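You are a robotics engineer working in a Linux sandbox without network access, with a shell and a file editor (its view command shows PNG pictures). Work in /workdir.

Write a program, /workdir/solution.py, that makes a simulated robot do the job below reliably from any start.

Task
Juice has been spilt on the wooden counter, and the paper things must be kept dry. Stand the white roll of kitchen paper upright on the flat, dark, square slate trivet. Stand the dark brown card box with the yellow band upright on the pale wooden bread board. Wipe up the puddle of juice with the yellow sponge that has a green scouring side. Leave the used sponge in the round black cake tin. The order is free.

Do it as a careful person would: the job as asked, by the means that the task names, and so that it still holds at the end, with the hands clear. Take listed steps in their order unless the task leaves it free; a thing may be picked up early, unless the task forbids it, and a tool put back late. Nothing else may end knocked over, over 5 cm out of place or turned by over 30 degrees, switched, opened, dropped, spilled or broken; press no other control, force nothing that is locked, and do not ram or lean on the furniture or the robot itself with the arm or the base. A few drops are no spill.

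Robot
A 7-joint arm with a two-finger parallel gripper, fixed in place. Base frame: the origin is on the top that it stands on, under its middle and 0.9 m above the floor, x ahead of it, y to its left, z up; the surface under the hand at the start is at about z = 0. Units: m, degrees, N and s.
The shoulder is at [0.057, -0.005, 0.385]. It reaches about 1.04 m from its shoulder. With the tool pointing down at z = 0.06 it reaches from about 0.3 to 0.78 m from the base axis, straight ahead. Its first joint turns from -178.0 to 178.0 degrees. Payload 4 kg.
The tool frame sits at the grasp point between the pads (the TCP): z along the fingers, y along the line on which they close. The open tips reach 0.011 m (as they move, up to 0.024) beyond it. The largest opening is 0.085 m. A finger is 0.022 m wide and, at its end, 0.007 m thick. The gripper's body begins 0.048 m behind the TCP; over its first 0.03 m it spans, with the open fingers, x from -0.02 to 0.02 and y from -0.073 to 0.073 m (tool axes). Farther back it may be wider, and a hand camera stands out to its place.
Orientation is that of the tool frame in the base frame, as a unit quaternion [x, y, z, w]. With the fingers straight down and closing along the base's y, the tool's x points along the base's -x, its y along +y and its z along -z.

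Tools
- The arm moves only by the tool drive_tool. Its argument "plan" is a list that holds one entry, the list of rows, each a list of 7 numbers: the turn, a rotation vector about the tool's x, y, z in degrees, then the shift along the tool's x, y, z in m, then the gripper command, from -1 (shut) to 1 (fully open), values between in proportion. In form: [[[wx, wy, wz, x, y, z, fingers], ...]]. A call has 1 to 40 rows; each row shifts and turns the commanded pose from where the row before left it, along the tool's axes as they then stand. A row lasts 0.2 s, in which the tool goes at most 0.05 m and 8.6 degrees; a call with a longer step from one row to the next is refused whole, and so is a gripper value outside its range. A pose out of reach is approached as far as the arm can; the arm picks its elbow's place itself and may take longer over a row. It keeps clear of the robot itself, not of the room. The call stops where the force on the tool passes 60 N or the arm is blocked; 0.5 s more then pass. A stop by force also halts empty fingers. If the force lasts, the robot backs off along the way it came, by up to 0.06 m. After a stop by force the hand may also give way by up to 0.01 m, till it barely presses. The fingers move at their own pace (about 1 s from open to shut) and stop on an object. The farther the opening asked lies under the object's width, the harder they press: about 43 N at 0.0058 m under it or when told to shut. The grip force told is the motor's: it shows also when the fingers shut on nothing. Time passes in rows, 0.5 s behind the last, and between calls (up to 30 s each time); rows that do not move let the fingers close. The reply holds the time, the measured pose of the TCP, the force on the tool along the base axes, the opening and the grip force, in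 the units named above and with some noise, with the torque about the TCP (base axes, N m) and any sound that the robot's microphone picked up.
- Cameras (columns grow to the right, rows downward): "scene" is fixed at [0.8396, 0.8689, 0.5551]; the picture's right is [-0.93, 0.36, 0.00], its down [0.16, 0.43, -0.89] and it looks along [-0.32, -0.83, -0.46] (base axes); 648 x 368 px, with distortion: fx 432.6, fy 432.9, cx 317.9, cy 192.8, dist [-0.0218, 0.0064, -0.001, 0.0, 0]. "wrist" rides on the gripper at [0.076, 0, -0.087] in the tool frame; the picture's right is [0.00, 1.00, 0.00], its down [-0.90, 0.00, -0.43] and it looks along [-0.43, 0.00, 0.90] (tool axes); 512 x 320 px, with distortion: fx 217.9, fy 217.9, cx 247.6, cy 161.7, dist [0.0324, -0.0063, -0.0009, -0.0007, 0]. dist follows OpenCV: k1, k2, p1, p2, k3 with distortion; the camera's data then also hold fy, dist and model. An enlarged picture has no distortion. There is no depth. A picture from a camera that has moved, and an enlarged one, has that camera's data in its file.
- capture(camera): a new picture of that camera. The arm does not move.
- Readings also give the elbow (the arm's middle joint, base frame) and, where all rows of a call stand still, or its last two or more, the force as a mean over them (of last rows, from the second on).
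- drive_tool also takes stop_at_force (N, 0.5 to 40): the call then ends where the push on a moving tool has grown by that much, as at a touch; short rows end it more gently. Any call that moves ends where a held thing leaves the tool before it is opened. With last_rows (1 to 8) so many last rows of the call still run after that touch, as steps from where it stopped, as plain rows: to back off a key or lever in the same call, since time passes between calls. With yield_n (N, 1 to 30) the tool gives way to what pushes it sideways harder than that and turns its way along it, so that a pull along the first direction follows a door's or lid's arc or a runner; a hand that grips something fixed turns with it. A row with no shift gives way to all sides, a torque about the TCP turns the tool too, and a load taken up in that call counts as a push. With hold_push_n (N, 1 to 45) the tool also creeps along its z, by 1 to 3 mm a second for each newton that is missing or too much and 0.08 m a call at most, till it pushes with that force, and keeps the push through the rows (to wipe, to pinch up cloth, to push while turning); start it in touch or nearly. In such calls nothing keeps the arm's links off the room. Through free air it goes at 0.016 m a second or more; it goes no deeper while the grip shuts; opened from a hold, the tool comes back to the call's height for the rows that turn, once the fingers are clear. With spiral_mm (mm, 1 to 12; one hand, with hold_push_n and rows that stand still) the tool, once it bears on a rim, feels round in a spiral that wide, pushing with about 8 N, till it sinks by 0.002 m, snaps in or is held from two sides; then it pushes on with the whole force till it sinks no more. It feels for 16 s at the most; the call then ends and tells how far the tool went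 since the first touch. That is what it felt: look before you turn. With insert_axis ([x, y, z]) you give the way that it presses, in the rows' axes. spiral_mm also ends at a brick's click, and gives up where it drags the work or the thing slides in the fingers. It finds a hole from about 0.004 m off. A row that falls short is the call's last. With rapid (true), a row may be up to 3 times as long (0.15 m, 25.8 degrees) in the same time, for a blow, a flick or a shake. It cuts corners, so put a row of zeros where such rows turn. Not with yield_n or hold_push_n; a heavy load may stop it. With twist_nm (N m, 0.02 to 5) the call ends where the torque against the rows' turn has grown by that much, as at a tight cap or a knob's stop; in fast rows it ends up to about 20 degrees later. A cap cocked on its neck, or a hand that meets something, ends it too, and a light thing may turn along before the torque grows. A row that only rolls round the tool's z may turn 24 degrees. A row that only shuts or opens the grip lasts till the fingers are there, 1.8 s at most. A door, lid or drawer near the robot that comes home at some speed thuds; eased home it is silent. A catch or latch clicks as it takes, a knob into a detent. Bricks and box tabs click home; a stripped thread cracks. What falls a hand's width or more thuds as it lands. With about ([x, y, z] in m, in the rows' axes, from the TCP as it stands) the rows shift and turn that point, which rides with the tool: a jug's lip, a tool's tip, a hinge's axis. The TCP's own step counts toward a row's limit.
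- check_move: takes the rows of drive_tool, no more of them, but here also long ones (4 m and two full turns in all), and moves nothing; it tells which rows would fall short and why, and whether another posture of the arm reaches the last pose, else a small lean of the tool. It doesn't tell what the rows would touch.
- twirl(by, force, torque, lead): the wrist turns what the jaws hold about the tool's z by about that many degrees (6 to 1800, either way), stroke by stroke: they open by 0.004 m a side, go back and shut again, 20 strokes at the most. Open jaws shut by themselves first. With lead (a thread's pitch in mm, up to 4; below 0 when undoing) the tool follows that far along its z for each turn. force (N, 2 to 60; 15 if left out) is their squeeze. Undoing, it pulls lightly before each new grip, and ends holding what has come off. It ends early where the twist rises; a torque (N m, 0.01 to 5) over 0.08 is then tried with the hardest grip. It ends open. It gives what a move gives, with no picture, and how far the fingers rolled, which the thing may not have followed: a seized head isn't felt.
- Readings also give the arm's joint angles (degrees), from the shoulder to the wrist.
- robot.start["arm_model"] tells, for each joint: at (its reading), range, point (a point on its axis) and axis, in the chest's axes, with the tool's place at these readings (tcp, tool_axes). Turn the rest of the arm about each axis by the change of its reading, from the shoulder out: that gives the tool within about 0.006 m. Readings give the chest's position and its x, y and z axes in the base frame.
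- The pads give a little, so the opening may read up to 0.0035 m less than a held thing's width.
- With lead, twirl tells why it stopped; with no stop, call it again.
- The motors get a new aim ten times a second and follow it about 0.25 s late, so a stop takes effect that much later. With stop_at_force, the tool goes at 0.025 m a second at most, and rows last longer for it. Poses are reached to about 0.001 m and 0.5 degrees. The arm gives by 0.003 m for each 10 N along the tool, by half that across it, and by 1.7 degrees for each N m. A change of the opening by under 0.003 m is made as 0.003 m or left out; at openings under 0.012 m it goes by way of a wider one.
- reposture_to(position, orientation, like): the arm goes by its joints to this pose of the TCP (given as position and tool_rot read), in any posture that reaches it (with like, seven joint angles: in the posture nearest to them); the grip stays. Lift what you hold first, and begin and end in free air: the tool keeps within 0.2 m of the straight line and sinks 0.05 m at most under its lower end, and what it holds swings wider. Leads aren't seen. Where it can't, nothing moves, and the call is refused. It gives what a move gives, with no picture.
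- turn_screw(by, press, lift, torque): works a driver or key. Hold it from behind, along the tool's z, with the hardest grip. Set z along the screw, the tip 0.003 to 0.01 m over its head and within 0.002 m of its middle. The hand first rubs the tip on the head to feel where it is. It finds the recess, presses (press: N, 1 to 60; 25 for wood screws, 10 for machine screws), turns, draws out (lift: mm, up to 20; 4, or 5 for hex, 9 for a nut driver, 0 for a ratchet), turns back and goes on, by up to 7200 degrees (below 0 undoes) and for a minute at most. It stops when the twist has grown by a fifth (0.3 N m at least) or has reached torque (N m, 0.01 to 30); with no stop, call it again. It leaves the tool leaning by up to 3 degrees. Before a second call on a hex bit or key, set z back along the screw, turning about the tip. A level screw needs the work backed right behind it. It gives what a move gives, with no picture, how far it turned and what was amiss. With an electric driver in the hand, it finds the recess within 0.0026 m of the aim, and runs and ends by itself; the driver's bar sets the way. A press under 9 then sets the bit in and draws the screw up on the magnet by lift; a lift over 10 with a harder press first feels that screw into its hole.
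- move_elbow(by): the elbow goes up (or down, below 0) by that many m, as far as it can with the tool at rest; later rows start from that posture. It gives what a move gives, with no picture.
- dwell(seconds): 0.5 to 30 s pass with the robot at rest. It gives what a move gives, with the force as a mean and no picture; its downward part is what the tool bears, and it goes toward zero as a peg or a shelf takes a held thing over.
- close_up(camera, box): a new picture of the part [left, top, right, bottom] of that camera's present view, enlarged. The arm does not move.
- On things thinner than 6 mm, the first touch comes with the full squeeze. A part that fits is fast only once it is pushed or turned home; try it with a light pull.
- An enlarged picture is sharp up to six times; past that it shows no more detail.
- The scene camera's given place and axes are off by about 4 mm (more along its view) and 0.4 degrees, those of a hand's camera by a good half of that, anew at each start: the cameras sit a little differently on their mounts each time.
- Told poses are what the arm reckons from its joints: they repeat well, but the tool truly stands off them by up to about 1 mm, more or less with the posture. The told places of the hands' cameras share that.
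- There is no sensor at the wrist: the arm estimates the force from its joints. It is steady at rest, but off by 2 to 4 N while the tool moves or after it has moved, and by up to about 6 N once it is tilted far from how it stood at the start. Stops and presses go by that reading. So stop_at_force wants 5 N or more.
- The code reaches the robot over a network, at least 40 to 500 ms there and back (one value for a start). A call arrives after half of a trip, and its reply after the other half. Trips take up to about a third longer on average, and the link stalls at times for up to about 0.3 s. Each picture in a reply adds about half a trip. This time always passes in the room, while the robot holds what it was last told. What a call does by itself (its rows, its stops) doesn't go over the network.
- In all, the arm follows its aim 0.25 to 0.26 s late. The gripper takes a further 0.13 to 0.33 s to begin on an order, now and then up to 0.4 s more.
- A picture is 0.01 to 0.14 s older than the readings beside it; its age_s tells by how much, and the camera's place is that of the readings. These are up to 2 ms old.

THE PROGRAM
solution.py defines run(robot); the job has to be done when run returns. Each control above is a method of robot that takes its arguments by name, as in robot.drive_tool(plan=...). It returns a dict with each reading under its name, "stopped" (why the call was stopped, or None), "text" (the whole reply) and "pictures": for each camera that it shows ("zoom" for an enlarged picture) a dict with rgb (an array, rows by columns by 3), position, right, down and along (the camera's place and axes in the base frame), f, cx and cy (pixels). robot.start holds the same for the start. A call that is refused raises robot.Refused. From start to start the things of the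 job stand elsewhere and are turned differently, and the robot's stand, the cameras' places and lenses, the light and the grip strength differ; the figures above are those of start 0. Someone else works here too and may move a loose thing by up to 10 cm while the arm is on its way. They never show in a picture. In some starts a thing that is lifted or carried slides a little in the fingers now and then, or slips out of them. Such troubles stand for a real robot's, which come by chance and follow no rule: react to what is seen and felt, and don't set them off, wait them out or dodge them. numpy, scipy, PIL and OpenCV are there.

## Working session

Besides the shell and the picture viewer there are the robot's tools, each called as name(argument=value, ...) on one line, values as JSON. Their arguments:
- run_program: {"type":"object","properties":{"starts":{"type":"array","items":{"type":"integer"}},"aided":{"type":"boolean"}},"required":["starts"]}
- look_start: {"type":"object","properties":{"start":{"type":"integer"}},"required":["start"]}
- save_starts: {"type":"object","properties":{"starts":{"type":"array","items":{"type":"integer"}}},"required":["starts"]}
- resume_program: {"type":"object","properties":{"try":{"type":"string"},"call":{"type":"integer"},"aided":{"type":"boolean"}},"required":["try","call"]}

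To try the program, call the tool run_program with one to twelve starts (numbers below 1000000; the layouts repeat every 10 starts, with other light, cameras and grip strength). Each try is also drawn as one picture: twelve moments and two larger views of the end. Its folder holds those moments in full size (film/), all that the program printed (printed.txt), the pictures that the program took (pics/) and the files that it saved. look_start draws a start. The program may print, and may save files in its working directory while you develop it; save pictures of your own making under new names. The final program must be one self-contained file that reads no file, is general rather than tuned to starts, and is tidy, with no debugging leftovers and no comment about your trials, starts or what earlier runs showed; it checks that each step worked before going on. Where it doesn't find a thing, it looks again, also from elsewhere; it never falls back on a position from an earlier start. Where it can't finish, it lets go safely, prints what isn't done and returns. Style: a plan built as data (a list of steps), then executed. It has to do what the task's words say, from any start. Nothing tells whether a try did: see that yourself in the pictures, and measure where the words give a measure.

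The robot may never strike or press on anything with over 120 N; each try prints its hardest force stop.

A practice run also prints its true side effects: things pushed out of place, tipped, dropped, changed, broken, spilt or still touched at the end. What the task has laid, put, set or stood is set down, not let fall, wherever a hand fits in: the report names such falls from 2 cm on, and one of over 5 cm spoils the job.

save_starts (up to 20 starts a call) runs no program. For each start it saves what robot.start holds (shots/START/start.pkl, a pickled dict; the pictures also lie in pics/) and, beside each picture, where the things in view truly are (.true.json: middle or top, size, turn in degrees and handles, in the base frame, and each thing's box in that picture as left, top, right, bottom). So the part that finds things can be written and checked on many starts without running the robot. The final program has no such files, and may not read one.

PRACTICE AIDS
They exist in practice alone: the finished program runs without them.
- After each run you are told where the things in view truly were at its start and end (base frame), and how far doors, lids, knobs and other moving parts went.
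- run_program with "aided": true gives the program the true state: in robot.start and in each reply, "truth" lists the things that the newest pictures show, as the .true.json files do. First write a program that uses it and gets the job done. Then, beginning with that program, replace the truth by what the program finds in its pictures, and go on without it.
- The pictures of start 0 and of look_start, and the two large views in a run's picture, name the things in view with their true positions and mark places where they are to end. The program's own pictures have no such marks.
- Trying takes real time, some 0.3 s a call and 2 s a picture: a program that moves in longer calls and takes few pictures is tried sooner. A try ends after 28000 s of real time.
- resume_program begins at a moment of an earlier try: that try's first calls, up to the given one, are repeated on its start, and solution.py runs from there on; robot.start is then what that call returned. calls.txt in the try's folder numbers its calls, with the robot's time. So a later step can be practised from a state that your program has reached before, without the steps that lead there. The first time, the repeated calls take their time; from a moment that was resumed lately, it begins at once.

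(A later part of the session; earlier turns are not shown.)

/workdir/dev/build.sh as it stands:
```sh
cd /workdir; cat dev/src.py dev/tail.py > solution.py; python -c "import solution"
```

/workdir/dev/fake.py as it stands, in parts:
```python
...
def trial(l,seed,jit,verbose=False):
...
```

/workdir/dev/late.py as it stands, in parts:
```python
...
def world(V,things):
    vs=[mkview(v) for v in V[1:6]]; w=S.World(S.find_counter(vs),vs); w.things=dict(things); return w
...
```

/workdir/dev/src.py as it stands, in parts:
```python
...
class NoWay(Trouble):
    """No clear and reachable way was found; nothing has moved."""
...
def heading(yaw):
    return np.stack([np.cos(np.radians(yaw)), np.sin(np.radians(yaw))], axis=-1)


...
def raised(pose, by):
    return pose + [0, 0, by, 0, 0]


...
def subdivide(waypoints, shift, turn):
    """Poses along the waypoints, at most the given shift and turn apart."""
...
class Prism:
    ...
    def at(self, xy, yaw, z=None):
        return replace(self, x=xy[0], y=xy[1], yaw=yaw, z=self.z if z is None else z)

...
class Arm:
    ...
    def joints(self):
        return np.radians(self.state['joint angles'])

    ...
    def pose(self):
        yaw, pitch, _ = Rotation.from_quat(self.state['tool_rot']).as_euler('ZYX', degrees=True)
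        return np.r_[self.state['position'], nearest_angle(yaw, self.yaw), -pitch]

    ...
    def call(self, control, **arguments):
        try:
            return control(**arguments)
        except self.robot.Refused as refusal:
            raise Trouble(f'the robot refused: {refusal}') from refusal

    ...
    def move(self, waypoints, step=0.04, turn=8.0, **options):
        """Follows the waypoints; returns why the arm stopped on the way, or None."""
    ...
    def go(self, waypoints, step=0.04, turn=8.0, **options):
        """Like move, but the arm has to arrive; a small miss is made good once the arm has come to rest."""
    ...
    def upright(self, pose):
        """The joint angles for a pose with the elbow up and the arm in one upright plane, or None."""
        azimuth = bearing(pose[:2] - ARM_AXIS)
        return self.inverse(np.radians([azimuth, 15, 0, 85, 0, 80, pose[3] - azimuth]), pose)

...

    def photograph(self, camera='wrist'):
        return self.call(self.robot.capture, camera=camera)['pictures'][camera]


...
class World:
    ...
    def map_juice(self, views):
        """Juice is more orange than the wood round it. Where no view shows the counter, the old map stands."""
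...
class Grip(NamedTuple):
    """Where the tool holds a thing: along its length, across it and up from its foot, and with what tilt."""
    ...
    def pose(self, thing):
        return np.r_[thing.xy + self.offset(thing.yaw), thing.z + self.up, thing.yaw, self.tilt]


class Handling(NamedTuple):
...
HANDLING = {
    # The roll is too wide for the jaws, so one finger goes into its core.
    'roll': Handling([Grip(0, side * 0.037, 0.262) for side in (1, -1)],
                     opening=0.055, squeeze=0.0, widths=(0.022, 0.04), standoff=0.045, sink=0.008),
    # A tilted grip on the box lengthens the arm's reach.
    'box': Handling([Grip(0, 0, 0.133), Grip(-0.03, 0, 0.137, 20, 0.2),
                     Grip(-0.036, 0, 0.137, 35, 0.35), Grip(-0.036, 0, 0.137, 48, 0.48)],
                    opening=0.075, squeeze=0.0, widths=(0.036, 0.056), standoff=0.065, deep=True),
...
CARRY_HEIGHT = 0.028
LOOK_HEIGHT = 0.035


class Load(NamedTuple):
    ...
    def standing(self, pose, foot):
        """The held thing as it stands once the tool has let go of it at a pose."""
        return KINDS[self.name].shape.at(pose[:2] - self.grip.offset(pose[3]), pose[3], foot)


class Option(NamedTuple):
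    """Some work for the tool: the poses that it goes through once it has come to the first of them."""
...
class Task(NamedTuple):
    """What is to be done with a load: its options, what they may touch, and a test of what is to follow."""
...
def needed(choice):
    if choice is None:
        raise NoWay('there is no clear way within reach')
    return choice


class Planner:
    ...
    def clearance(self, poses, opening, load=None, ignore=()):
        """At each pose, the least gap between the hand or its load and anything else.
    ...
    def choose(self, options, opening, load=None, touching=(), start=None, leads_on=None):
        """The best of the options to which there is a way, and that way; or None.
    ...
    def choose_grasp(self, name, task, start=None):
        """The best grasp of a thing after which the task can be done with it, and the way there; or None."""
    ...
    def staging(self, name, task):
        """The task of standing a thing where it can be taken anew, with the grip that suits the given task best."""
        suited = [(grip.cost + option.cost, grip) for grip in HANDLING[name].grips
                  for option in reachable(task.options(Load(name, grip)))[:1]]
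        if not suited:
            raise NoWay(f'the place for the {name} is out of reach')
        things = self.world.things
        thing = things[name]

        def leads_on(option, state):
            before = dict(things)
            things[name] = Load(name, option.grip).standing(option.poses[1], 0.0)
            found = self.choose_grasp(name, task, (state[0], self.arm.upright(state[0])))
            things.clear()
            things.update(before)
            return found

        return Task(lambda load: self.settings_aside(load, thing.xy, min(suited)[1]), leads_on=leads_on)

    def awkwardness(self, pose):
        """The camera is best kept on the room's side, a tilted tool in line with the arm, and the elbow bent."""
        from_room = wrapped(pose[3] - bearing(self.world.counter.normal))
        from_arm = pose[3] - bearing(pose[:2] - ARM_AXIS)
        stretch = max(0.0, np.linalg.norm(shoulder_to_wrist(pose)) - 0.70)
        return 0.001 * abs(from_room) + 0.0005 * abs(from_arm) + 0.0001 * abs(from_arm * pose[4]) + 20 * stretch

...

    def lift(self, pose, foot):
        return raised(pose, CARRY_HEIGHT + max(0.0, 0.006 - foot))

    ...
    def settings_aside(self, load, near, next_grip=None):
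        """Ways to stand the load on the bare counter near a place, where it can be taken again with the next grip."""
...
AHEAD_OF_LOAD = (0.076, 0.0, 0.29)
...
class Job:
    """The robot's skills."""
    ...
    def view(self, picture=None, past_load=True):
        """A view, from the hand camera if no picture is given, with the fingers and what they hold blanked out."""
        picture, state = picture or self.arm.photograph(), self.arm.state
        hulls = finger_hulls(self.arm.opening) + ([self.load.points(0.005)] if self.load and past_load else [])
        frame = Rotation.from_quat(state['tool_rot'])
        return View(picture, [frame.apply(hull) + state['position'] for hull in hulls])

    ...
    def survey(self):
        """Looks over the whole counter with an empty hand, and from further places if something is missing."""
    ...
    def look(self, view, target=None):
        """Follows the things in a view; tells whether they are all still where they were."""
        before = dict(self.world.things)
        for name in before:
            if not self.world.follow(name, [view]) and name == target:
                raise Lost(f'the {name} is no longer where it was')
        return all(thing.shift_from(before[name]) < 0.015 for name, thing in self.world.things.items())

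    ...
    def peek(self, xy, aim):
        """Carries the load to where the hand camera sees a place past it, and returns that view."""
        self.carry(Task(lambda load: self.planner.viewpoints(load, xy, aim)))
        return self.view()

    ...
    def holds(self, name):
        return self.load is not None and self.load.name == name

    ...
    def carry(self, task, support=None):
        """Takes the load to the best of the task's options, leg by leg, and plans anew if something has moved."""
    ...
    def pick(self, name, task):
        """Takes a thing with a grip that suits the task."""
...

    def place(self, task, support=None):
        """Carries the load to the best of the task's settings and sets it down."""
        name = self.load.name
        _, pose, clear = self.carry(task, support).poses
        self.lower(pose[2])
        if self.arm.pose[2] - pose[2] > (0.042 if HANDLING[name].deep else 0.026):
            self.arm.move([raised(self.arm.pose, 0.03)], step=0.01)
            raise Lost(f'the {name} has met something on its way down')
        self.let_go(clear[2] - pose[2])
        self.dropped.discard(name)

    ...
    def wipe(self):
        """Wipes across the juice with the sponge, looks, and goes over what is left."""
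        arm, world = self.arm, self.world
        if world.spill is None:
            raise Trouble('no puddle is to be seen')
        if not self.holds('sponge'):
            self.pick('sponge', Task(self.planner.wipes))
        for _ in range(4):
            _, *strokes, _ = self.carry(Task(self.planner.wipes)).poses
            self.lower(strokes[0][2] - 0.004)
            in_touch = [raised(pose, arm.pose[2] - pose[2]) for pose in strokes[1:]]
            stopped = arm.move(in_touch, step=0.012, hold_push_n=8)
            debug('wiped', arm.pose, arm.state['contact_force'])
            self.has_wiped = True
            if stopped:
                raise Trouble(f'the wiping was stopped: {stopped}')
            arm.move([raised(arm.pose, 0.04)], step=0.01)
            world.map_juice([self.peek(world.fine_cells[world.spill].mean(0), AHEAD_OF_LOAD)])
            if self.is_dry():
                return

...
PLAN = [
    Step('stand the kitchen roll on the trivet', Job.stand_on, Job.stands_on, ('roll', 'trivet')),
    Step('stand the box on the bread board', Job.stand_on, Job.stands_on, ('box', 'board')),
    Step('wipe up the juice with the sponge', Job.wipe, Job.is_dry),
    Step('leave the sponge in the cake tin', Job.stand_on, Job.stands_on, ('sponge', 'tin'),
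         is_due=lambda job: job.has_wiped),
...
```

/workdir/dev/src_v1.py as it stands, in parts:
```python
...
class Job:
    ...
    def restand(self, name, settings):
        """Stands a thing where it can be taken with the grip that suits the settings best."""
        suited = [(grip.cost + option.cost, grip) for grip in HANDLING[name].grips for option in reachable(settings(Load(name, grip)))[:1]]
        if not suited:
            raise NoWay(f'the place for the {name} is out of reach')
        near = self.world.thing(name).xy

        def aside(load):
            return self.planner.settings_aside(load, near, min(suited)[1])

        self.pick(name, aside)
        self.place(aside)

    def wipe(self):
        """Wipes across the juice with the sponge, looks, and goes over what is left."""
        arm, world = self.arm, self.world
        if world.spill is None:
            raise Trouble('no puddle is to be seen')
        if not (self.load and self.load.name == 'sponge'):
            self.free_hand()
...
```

View /workdir/runs/025_start2/film.png

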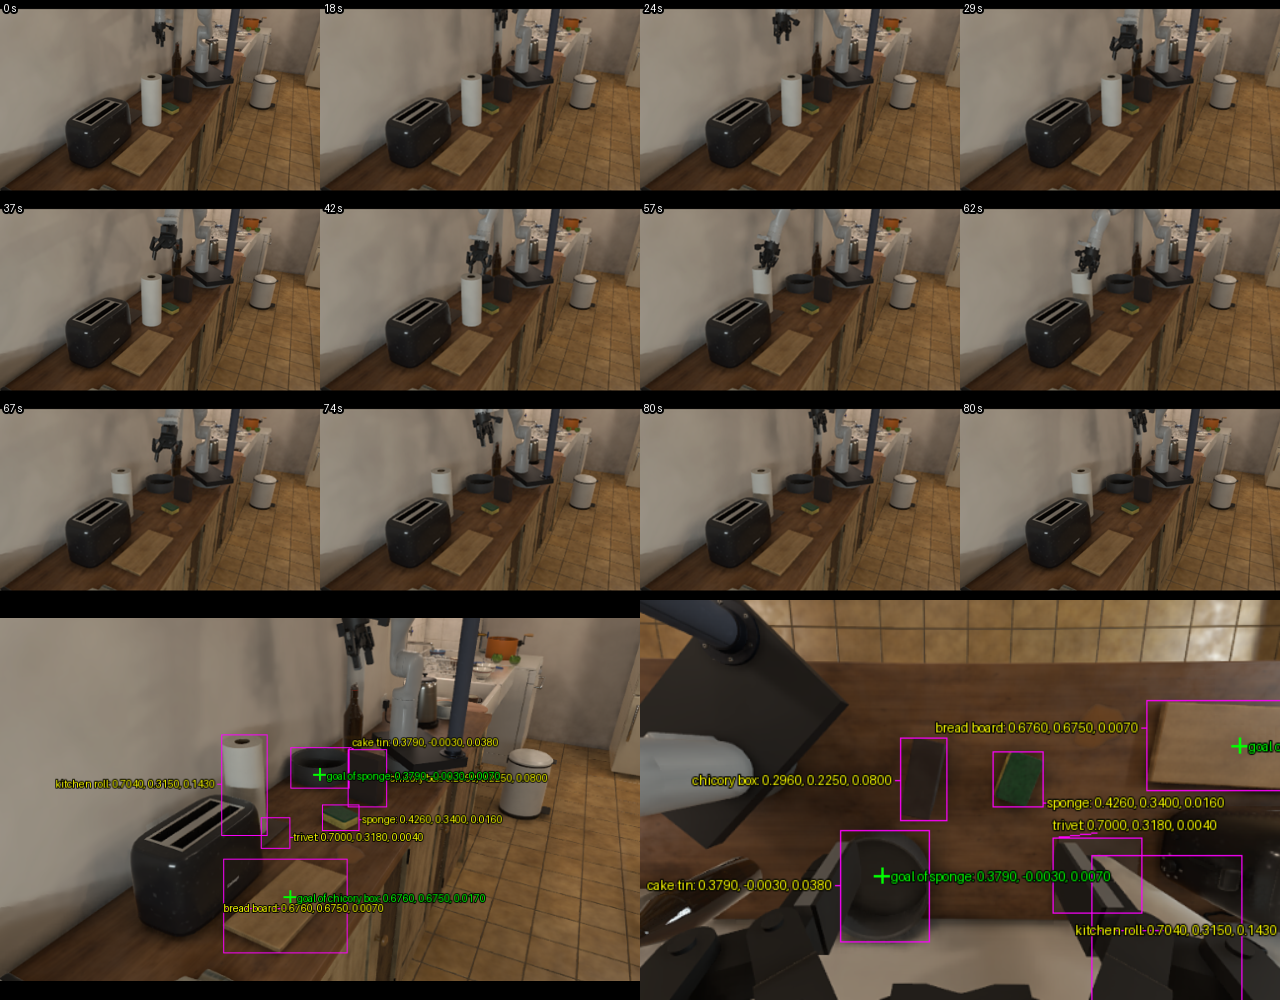

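```bash
cd /workdir && python - <<'EOF'
s = open('dev/src.py').read()
def rep(a, b):
    global s
    assert s.count(a) == 1, (s.count(a), a)
    s = s.replace(a, b)
rep("""    # The roll is too wide for the jaws, so one finger goes into its core.
    'roll': Handling([Grip(0, side * 0.037, 0.262) for side in (1, -1)],
                     opening=0.055, squeeze=0.0, widths=(0.022, 0.04), standoff=0.045, sink=0.008),
    # A tilted grip on the box lengthens the arm's reach.
""", """    # The roll is too wide for the jaws, so one finger goes into its core. Tilted grips lengthen the arm's reach.
    'roll': Handling([Grip(0, side * 0.037, 0.262, tilt, tilt / 20) for side, tilt in product((1, -1), (0, 22))],
                     opening=0.06, squeeze=0.0, widths=(0.022, 0.04), standoff=0.045, sink=0.008),
""")
open('dev/src.py', 'w').write(s)
EOF
cat > /tmp/h.py <<'EOF'
import sys; sys.path.insert(0,'dev')
import fake as F
for s in sys.argv[1:]: F.trial(10,int(s),[])
EOF
(FAR=1 python /tmp/h.py 204 217 218 230 235 236 248 > /tmp/f1.txt & FAR=1 python /tmp/h.py 249 252 254 255 258 267 275 234 > /tmp/f2.txt; wait);  cat /tmp/f1.txt /tmp/f2.txt | sed 's/Trouble: there is no clear way within reach/NW/g' | cut -c1-220; python dev/why.py 10 59 6; python dev/why.py 10 10 4;  python dev/why.py 10 74 12
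```

```text
10 204 r22 b0 b48 s12 All done. [0, 70, 0] q2min 6 q3 37 q5 41 q7 129 rows 643 5s
10 217 r22 b0   NW b48 s0 All done. [0, 0, 0] q2min 7 q3 26 q5 28 q7 118 rows 732 7s
10 218 r22 b35 s0 All done. [0, 61, 0] q2min 6 q3 43 q5 64 q7 153 rows 532 3s
10 230 r22   NW   NW s0 b0 b48 All done. [0, 60, 0] q2min 8 q3 31 q5 31 q7 146 rows 702 21s
10 235 r22   NW   NW s12 b0 b48 All done. [0, 60, 0] q2min 7 q3 36 q5 30 q7 113 rows 728 23s
10 236 r22 b0 b48 s0 All done. [0, 60, 0] q2min 10 q3 35 q5 30 q7 122 rows 645 5s
10 248 r22 b35 s0 All done. [0, 51, 0] q2min 9 q3 45 q5 54 q7 150 rows 594 5s
10 249 r22 b0 b48 s0 All done. [0, 60, 0] q2min 8 q3 34 q5 29 q7 119 rows 633 4s
10 252 r22 b0 b48 s12 All done. [0, 41, 0] q2min 8 q3 35 q5 44 q7 109 rows 640 7s
10 254 r22 b35 s0 All done. [0, 30, 0] q2min 10 q3 33 q5 31 q7 116 rows 498 3s
10 255 r22 b48 s12 All done. [0, 41, 0] q2min 6 q3 47 q5 66 q7 161 rows 565 5s
10 258 r22 b0 b48 s0 All done. [0, 60, 0] q2min 9 q3 29 q5 26 q7 116 rows 651 5s
10 267 r22 b0 b48 s0 All done. [0, 40, 0] q2min 7 q3 28 q5 27 q7 128 rows 647 5s
10 275 r22 b48 s0 All done. [0, 0, 0] q2min 11 q3 44 q5 78 q7 155 rows 525 3s
10 234 r0   NW   NW s0   NW   NW   NW   NW Not done: stand the box on the bread board [0, 635, 0] q2min 7 q3 48 q5 46 q7 122 rows 572 8s
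10 59 r0   Trouble: there is no clear way within reach   Trouble: there is no clear way within reach s0   Trouble: there is no clear way within reach   Trouble: there is no clear way within reach   Trouble: there is no clear way within reach   Trouble: there is no clear way within reach Not done: stand the box on the bread board [0, 798, 0] q2min 9 q3 32 q5 25 q7 109 rows 558 7s
FAIL None [ 0.55  0.56  0.4  55.   35.  ] [  0.21   0.21   0.24 -80.37  20.  ] [38. -1. -6.] {'q3+': 18, 'jump': 7, 'strain': 61, 'untried': 262, 'clear': 3}
FAIL None [ 0.55  0.56  0.4  55.   35.  ] [  0.21   0.22   0.24 -80.37  35.  ] [38. -1. -6.] {'q3+': 18, 'jump': 7, 'strain': 59, 'untried': 264, 'clear': 3}
FAIL None [ 0.55  0.56  0.4  55.   35.  ] [  0.21   0.22   0.24 -80.37  48.  ] [38. -1. -6.] {'q3+': 19, 'strain': 77, 'jump': 6, 'untried': 246, 'clear': 3}
FAIL None [ 0.55  0.56  0.4  55.   35.  ] [  0.21   0.21   0.24 -80.37  20.  ] [38. -1. -6.] {'q3+': 18, 'jump': 7, 'strain': 61, 'untried': 262, 'clear': 3}
FAIL box [ 0.38 -0.13  0.17 93.67 20.  ] [ 0.84  0.03  0.18  2.25 20.  ] [ 38. -27.   0.] {'clear': 308, 'strain': 43}
FAIL box [ 0.38 -0.13  0.17 93.67 20.  ] [  0.84   0.04   0.18 -12.75  20.  ] [ 38. -27.   0.] {'clear': 309, 'strain': 42}
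FAIL box [ 0.38 -0.13  0.17 93.67 20.  ] [ 0.85  0.03  0.18  2.25 20.  ] [ 38. -27.   0.] {'clear': 308, 'strain': 43}
FAIL box [ 0.38 -0.13  0.17 93.67 20.  ] [ 0.83  0.03  0.18  2.25 20.  ] [ 38. -27.   0.] {'clear': 310, 'strain': 41}
FAIL None [ 0.8   0.01  0.4  10.   35.  ] [  0.37  -0.07   0.24 -86.33  20.  ] [38. -2. -8.] {'strain': 86, 'q3+': 19, 'jump': 6, 'untried': 222, 'clear': 18}
FAIL None [ 0.8   0.01  0.4  10.   35.  ] [  0.37  -0.06   0.24 -86.33  35.  ] [38. -2. -8.] {'q3+': 20, 'strain': 48, 'jump': 5, 'untried': 260, 'clear': 18}
FAIL None [ 0.8   0.01  0.4  10.   35.  ] [  0.37  -0.06   0.24 -86.33  48.  ] [38. -2. -8.] {'q3+': 20, 'strain': 30, 'jump': 5, 'untried': 278, 'clear': 18}
FAIL sponge [ 0.6   0.1   0.06  4.3  12.  ] [ 0.47  0.03  0.27  4.3  12.  ] [ 56.  30. -56.] {'q3+': 25, 'clear': 162, 'untried': 218}
FAIL sponge [ 0.48 -0.    0.27 19.3  12.  ] [  0.26  -0.26   0.13 -52.82  12.  ] [ 21.  44. -31.] {'q5-': 24, 'strain': 231, 'clear': 65, 'q3+': 1, 'untried': 84}
FAIL sponge [ 0.48 -0.    0.27 19.3  12.  ] [  0.26  -0.26   0.13 -37.82  12.  ] [ 21.  44. -31.] {'q5-': 25, 'strain': 231, 'clear': 64, 'untried': 85}
FAIL sponge [ 0.48 -0.    0.27 19.3  12.  ] [  0.25  -0.27   0.13 -22.82  12.  ] [ 21.  44. -31.] {'q5-': 24, 'strain': 215, 'clear': 70, 'q4+': 1, 'untried': 95}
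FAIL sponge [ 0.48 -0.    0.27 19.3  12.  ] [ 0.25 -0.27  0.13 -7.82 12.  ] [ 21.  44. -31.] {'q5-': 24, 'strain': 209, 'q4+': 1, 'clear': 71, 'untried': 100}
```

```bash
cd /workdir && grep -n "move_elbow" -r dev/*.py runs/*/calls.txt | head -5; python - <<'EOF'
s = open('dev/src.py').read()
def rep(a, b):
    global s
    assert s.count(a) == 1, (s.count(a), a)
    s = s.replace(a, b)
rep("""    'box': Handling([Grip(0, 0, 0.133), Grip(-0.03, 0, 0.137, 20, 0.2),
""", """    'box': Handling([Grip(0, 0, 0.133), Grip(-0.015, 0, 0.135, 10, 0.3), Grip(-0.03, 0, 0.137, 20, 0.2),
""")
rep("""LOOK_HEIGHT = 0.035
""", """LOOK_HEIGHT = 0.035
PUSH_OPENING = 0.02
""")
rep("""        things = self.world.things
        thing = things[name]

        def leads_on(option, state):
            before = dict(things)
            things[name] = Load(name, option.grip).standing(option.poses[1], 0.0)
            found = self.choose_grasp(name, task, (state[0], self.arm.upright(state[0])))
            things.clear()
            things.update(before)
            return found

        return Task(lambda load: self.settings_aside(load, thing.xy, min(suited)[1]), leads_on=leads_on)
""", """        near = self.world.thing(name).xy
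        return Task(lambda load: self.settings_aside(load, near, min(suited)[1]), leads_on=self.frees(name, task))

    def frees(self, name, task):
        \"\"\"A test of whether an option leaves a thing standing where it can be taken for the task.\"\"\"
        def leads_on(option, state):
            before = self.world.things
            self.world.things = {**before, name: Load(name, option.grip).standing(option.poses[-1], 0.0)}
            found = self.choose_grasp(name, task, (state[0], self.arm.upright(state[0])))
            self.world.things = before
            return found

        return leads_on
""")
rep("""    def lift(self, pose, foot):
""", """    def pushes(self, name):
        \"\"\"Hover, sink behind a low thing, push it lengthwise over the free counter and rise.\"\"\"
        thing = self.world.thing(name)
        for yaw, way, shift in product(thing.yaw + 180.0 * np.arange(-2, 3), (1, -1), (0.05, 0.08, 0.11)):
            grip = Grip(-way * (thing.length / 2 + 0.011), 0, 0.031)
            first, last = (grip.pose(thing.at(thing.xy + way * by * heading(yaw), yaw)) for by in (-0.01, shift))
            if self.clearance(subdivide([first, last], 0.02, 7), PUSH_OPENING, Load(name, grip)).min() > self.TIGHT:
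                poses = np.array([raised(first, 0.075), first, last, raised(last, 0.075)])
                yield Option(5 * shift + self.awkwardness(first), poses, grip)

    def lift(self, pose, foot):
""")
rep("""    def place(self, task, support=None):
""", """    def push_clear(self, name, task):
        \"\"\"Pushes a thing that is hemmed in to where the fingers can get round it.\"\"\"
        arm, planner = self.arm, self.planner
        option, way = needed(planner.choose(planner.pushes(name), PUSH_OPENING, touching=(name,),
                                            leads_on=planner.frees(name, task)))
        arm.grip(PUSH_OPENING)
        arm.go(way)
        if self.look(self.view(), name):
            arm.go(option.poses[1:3], step=0.005, stop_at_force=8)
            arm.go(option.poses[3:], step=0.01)
        self.survey()

    def place(self, task, support=None):
""")
rep("""        if not self.holds('sponge'):
            self.pick('sponge', Task(self.planner.wipes))
        for _ in range(4):
            _, *strokes, _ = self.carry(Task(self.planner.wipes)).poses
""", """        task = Task(self.planner.wipes)
        if not self.holds('sponge'):
            try:
                self.pick('sponge', task)
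            except NoWay:
                self.push_clear('sponge', task)
                self.pick('sponge', task)
        for _ in range(4):
            _, *strokes, _ = self.carry(task).poses
""")
rep("""    def photograph(self, camera='wrist'):
""", """    def raise_elbow(self):
        \"\"\"Undoes a sideways lean of the elbow while the tool stays where it is.\"\"\"
        if abs(self.joints[2]) > np.radians(10):
            self.state = self.call(self.robot.move_elbow, by=0.1)

    def photograph(self, camera='wrist'):
""")
rep("""            arm.move([raised(arm.pose, 0.04)], step=0.01)
            world.map_juice([self.peek(world.fine_cells[world.spill].mean(0), AHEAD_OF_LOAD)])
""", """            arm.move([raised(arm.pose, 0.04)], step=0.01)
            world.map_juice([self.peek(world.fine_cells[world.spill].mean(0), AHEAD_OF_LOAD)])
            arm.raise_elbow()
""")
open('dev/src.py', 'w').write(s)
EOF
(cat dev/src.py dev/tail.py; cat <<'EOF'
del PLAN[:2]
_pk = Job.pick; FIRST = [1]
def pk(self, name, task):
    if FIRST: FIRST.pop(); raise NoWay('test')
    return _pk(self, name, task)
Job.pick = pk
EOF
) > solution.py
```

```text
runs/002_start0/calls.txt:10:10 6.4 s move_elbow
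```

run_program(starts=[7,5,2,9], aided=true)

```text
start 7: the program ran to its end; ended at 170 s after 75 calls; force stops 0; side effects: none; picture: runs/026_start7/film.png
truly, at the start (base frame, m): kitchen roll middle [0.704, -0.1, 0.135], turned 180.0 degrees; trivet middle [0.72, -0.27, 0.004], turned 180.0 degrees; chicory box middle [0.319, -0.067, 0.08], turned 117.0 degrees; bread board middle [1.037, 0.061, 0.007], turned -12.0 degrees; sponge middle [0.453, -0.066, 0.016]; cake tin middle [0.5, -0.27, 0.038], turned 180.0 degrees
truly, at the end (base frame, m): kitchen roll middle [0.704, -0.1, 0.135], turned 180.0 degrees; trivet middle [0.72, -0.27, 0.004], turned 180.0 degrees; chicory box middle [0.319, -0.067, 0.08], turned 117.0 degrees; bread board middle [1.037, 0.061, 0.007], turned -12.0 degrees; sponge middle [0.504, -0.269, 0.02]; cake tin middle [0.5, -0.27, 0.038], turned 180.0 degrees; toaster lever middle [0.98, -0.2, 0.125], slid to -0.0 (shut 0.0, open 0.076); toaster middle [1.011, -0.2, 0.095], turned -90.0 degrees; toaster browning dial middle [0.841, -0.23, 0.038], turned to 100.0 degrees (shut 0.0, open 250.0)
truly, parts that move: toaster browning dial turns from 0 (shut) to 250 (open) degrees: 100 at the start, 100 to 100 on the way, 100 at the end; toaster cancel button slides from 0 (shut) to 2 (open) mm: -0 at the start, -0 to -0 on the way, -0 at the end; toaster lever slides from 0 (shut) to 76 (open) mm: -0 at the start, -0 to -0 on the way, -0 at the end
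All done.
cpu 15

start 5: the program ran to its end; ended at 174 s after 72 calls; force stops 0; side effects: none; picture: runs/026_start5/film.png
truly, at the start (base frame, m): kitchen roll middle [0.595, 0.441, 0.135], turned -47.0 degrees; trivet middle [0.711, 0.32, 0.004], turned 144.0 degrees; chicory box middle [0.571, 0.156, 0.08], turned -13.0 degrees; bread board middle [0.606, 0.722, 0.007], turned -142.0 degrees; sponge middle [0.169, 0.235, 0.016]; cake tin middle [0.402, 0.054, 0.038], turned 126.0 degrees; apple juice bottle stopper middle [0.17, -0.212, 0.266], turned -135.0 degrees; apple juice bottle middle [0.17, -0.212, 0.128], turned -135.0 degrees
truly, at the end (base frame, m): kitchen roll middle [0.595, 0.441, 0.135], turned -47.0 degrees; trivet middle [0.711, 0.32, 0.004], turned 144.0 degrees; chicory box middle [0.571, 0.156, 0.08], turned -13.0 degrees; bread board middle [0.606, 0.722, 0.007], turned -142.0 degrees; sponge middle [0.404, 0.056, 0.02]; cake tin middle [0.402, 0.054, 0.038], turned 125.0 degrees; toaster lever middle [0.834, 0.551, 0.125], slid to -0.0 (shut 0.0, open 0.076); toaster browning dial middle [0.757, 0.432, 0.038], turned to 100.0 degrees (shut 0.0, open 250.0); toaster middle [0.856, 0.574, 0.095], turned -45.0 degrees
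truly, parts that move: toaster lever slides from 0 (shut) to 76 (open) mm: -0 at the start, -0 to -0 on the way, -0 at the end; toaster browning dial turns from 0 (shut) to 250 (open) degrees: 100 at the start, 100 to 100 on the way, 100 at the end; toaster cancel button slides from 0 (shut) to 2 (open) mm: -0 at the start, -0 to -0 on the way, -0 at the end
  Trouble: there is no clear way within reach
All done.
cpu 15

start 2: the program ran to its end; ended at 319 s after 180 calls; force stops 0; side effects: table sponge was dropped, not set down; table sponge was laid on the spill, not wiped over it; picture: runs/026_start2/film.png
truly, at the start (base frame, m): kitchen roll middle [0.568, 0.427, 0.135], turned -135.0 degrees; trivet middle [0.7, 0.318, 0.004], turned -135.0 degrees; chicory box middle [0.296, 0.225, 0.08], turned -57.0 degrees; bread board middle [0.676, 0.675, 0.007], turned -138.0 degrees; sponge middle [0.426, 0.34, 0.016]; cake tin middle [0.379, -0.003, 0.038], turned -128.0 degrees; apple juice bottle stopper middle [0.17, -0.212, 0.266], turned -135.0 degrees; apple juice bottle middle [0.17, -0.212, 0.128], turned -135.0 degrees
truly, at the end (base frame, m): kitchen roll middle [0.568, 0.427, 0.135], turned -135.0 degrees; trivet middle [0.7, 0.318, 0.004], turned -135.0 degrees; chicory box middle [0.296, 0.225, 0.08], turned -57.0 degrees; bread board middle [0.676, 0.675, 0.007], turned -138.0 degrees; sponge middle [0.409, 0.327, 0.016]; cake tin middle [0.379, -0.003, 0.038], turned -128.0 degrees
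truly, parts that move: toaster lever slides from 0 (shut) to 76 (open) mm: -0 at the start, -0 to -0 on the way, -0 at the end; toaster browning dial turns from 0 (shut) to 250 (open) degrees: 100 at the start, 100 to 100 on the way, 100 at the end
  Trouble: the sponge is not to be seen standing anywhere
  Trouble: the sponge is not to be seen standing anywhere
  Trouble: the sponge is not to be seen standing anywhere
  Trouble: the sponge is not to be seen standing anywhere
  Trouble: the sponge is not to be seen standing anywhere
  Trouble: the sponge is not to be seen standing anywhere
Not done: wipe up the juice with the sponge; leave the sponge in the cake tin
cpu 70

start 9: the program ran to its end; ended at 180 s after 75 calls; force stops 0; side effects: none; picture: runs/026_start9/film.png
truly, at the start (base frame, m): kitchen roll middle [0.63, -0.037, 0.135], turned 6.0 degrees; trivet middle [0.67, -0.22, 0.004], turned 180.0 degrees; chicory box middle [0.52, -0.245, 0.08], turned 121.0 degrees; bread board middle [0.97, 0.104, 0.007], turned -180.0 degrees; sponge middle [0.399, 0.162, 0.016]; cake tin middle [0.333, -0.126, 0.038], turned 2.0 degrees; apple juice bottle stopper middle [-0.08, -0.22, 0.266], turned 180.0 degrees; apple juice bottle middle [-0.08, -0.22, 0.128], turned 180.0 degrees
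truly, at the end (base frame, m): kitchen roll middle [0.63, -0.037, 0.135], turned 6.0 degrees; trivet middle [0.67, -0.22, 0.004], turned 180.0 degrees; chicory box middle [0.52, -0.245, 0.08], turned 121.0 degrees; bread board middle [0.97, 0.104, 0.007], turned -180.0 degrees; sponge middle [0.332, -0.124, 0.02]; cake tin middle [0.333, -0.126, 0.038], turned 2.0 degrees; toaster lever middle [0.93, -0.15, 0.125], slid to -0.0 (shut 0.0, open 0.076); toaster middle [0.961, -0.15, 0.095], turned -90.0 degrees
truly, parts that move: toaster browning dial turns from 0 (shut) to 250 (open) degrees: 100 at the start, 100 to 100 on the way, 100 at the end; toaster cancel button slides from 0 (shut) to 2 (open) mm: -0 at the start, -0 to -0 on the way, -0 at the end; toaster lever slides from 0 (shut) to 76 (open) mm: -0 at the start, -0 to -0 on the way, -0 at the end
All done.
cpu 15
```

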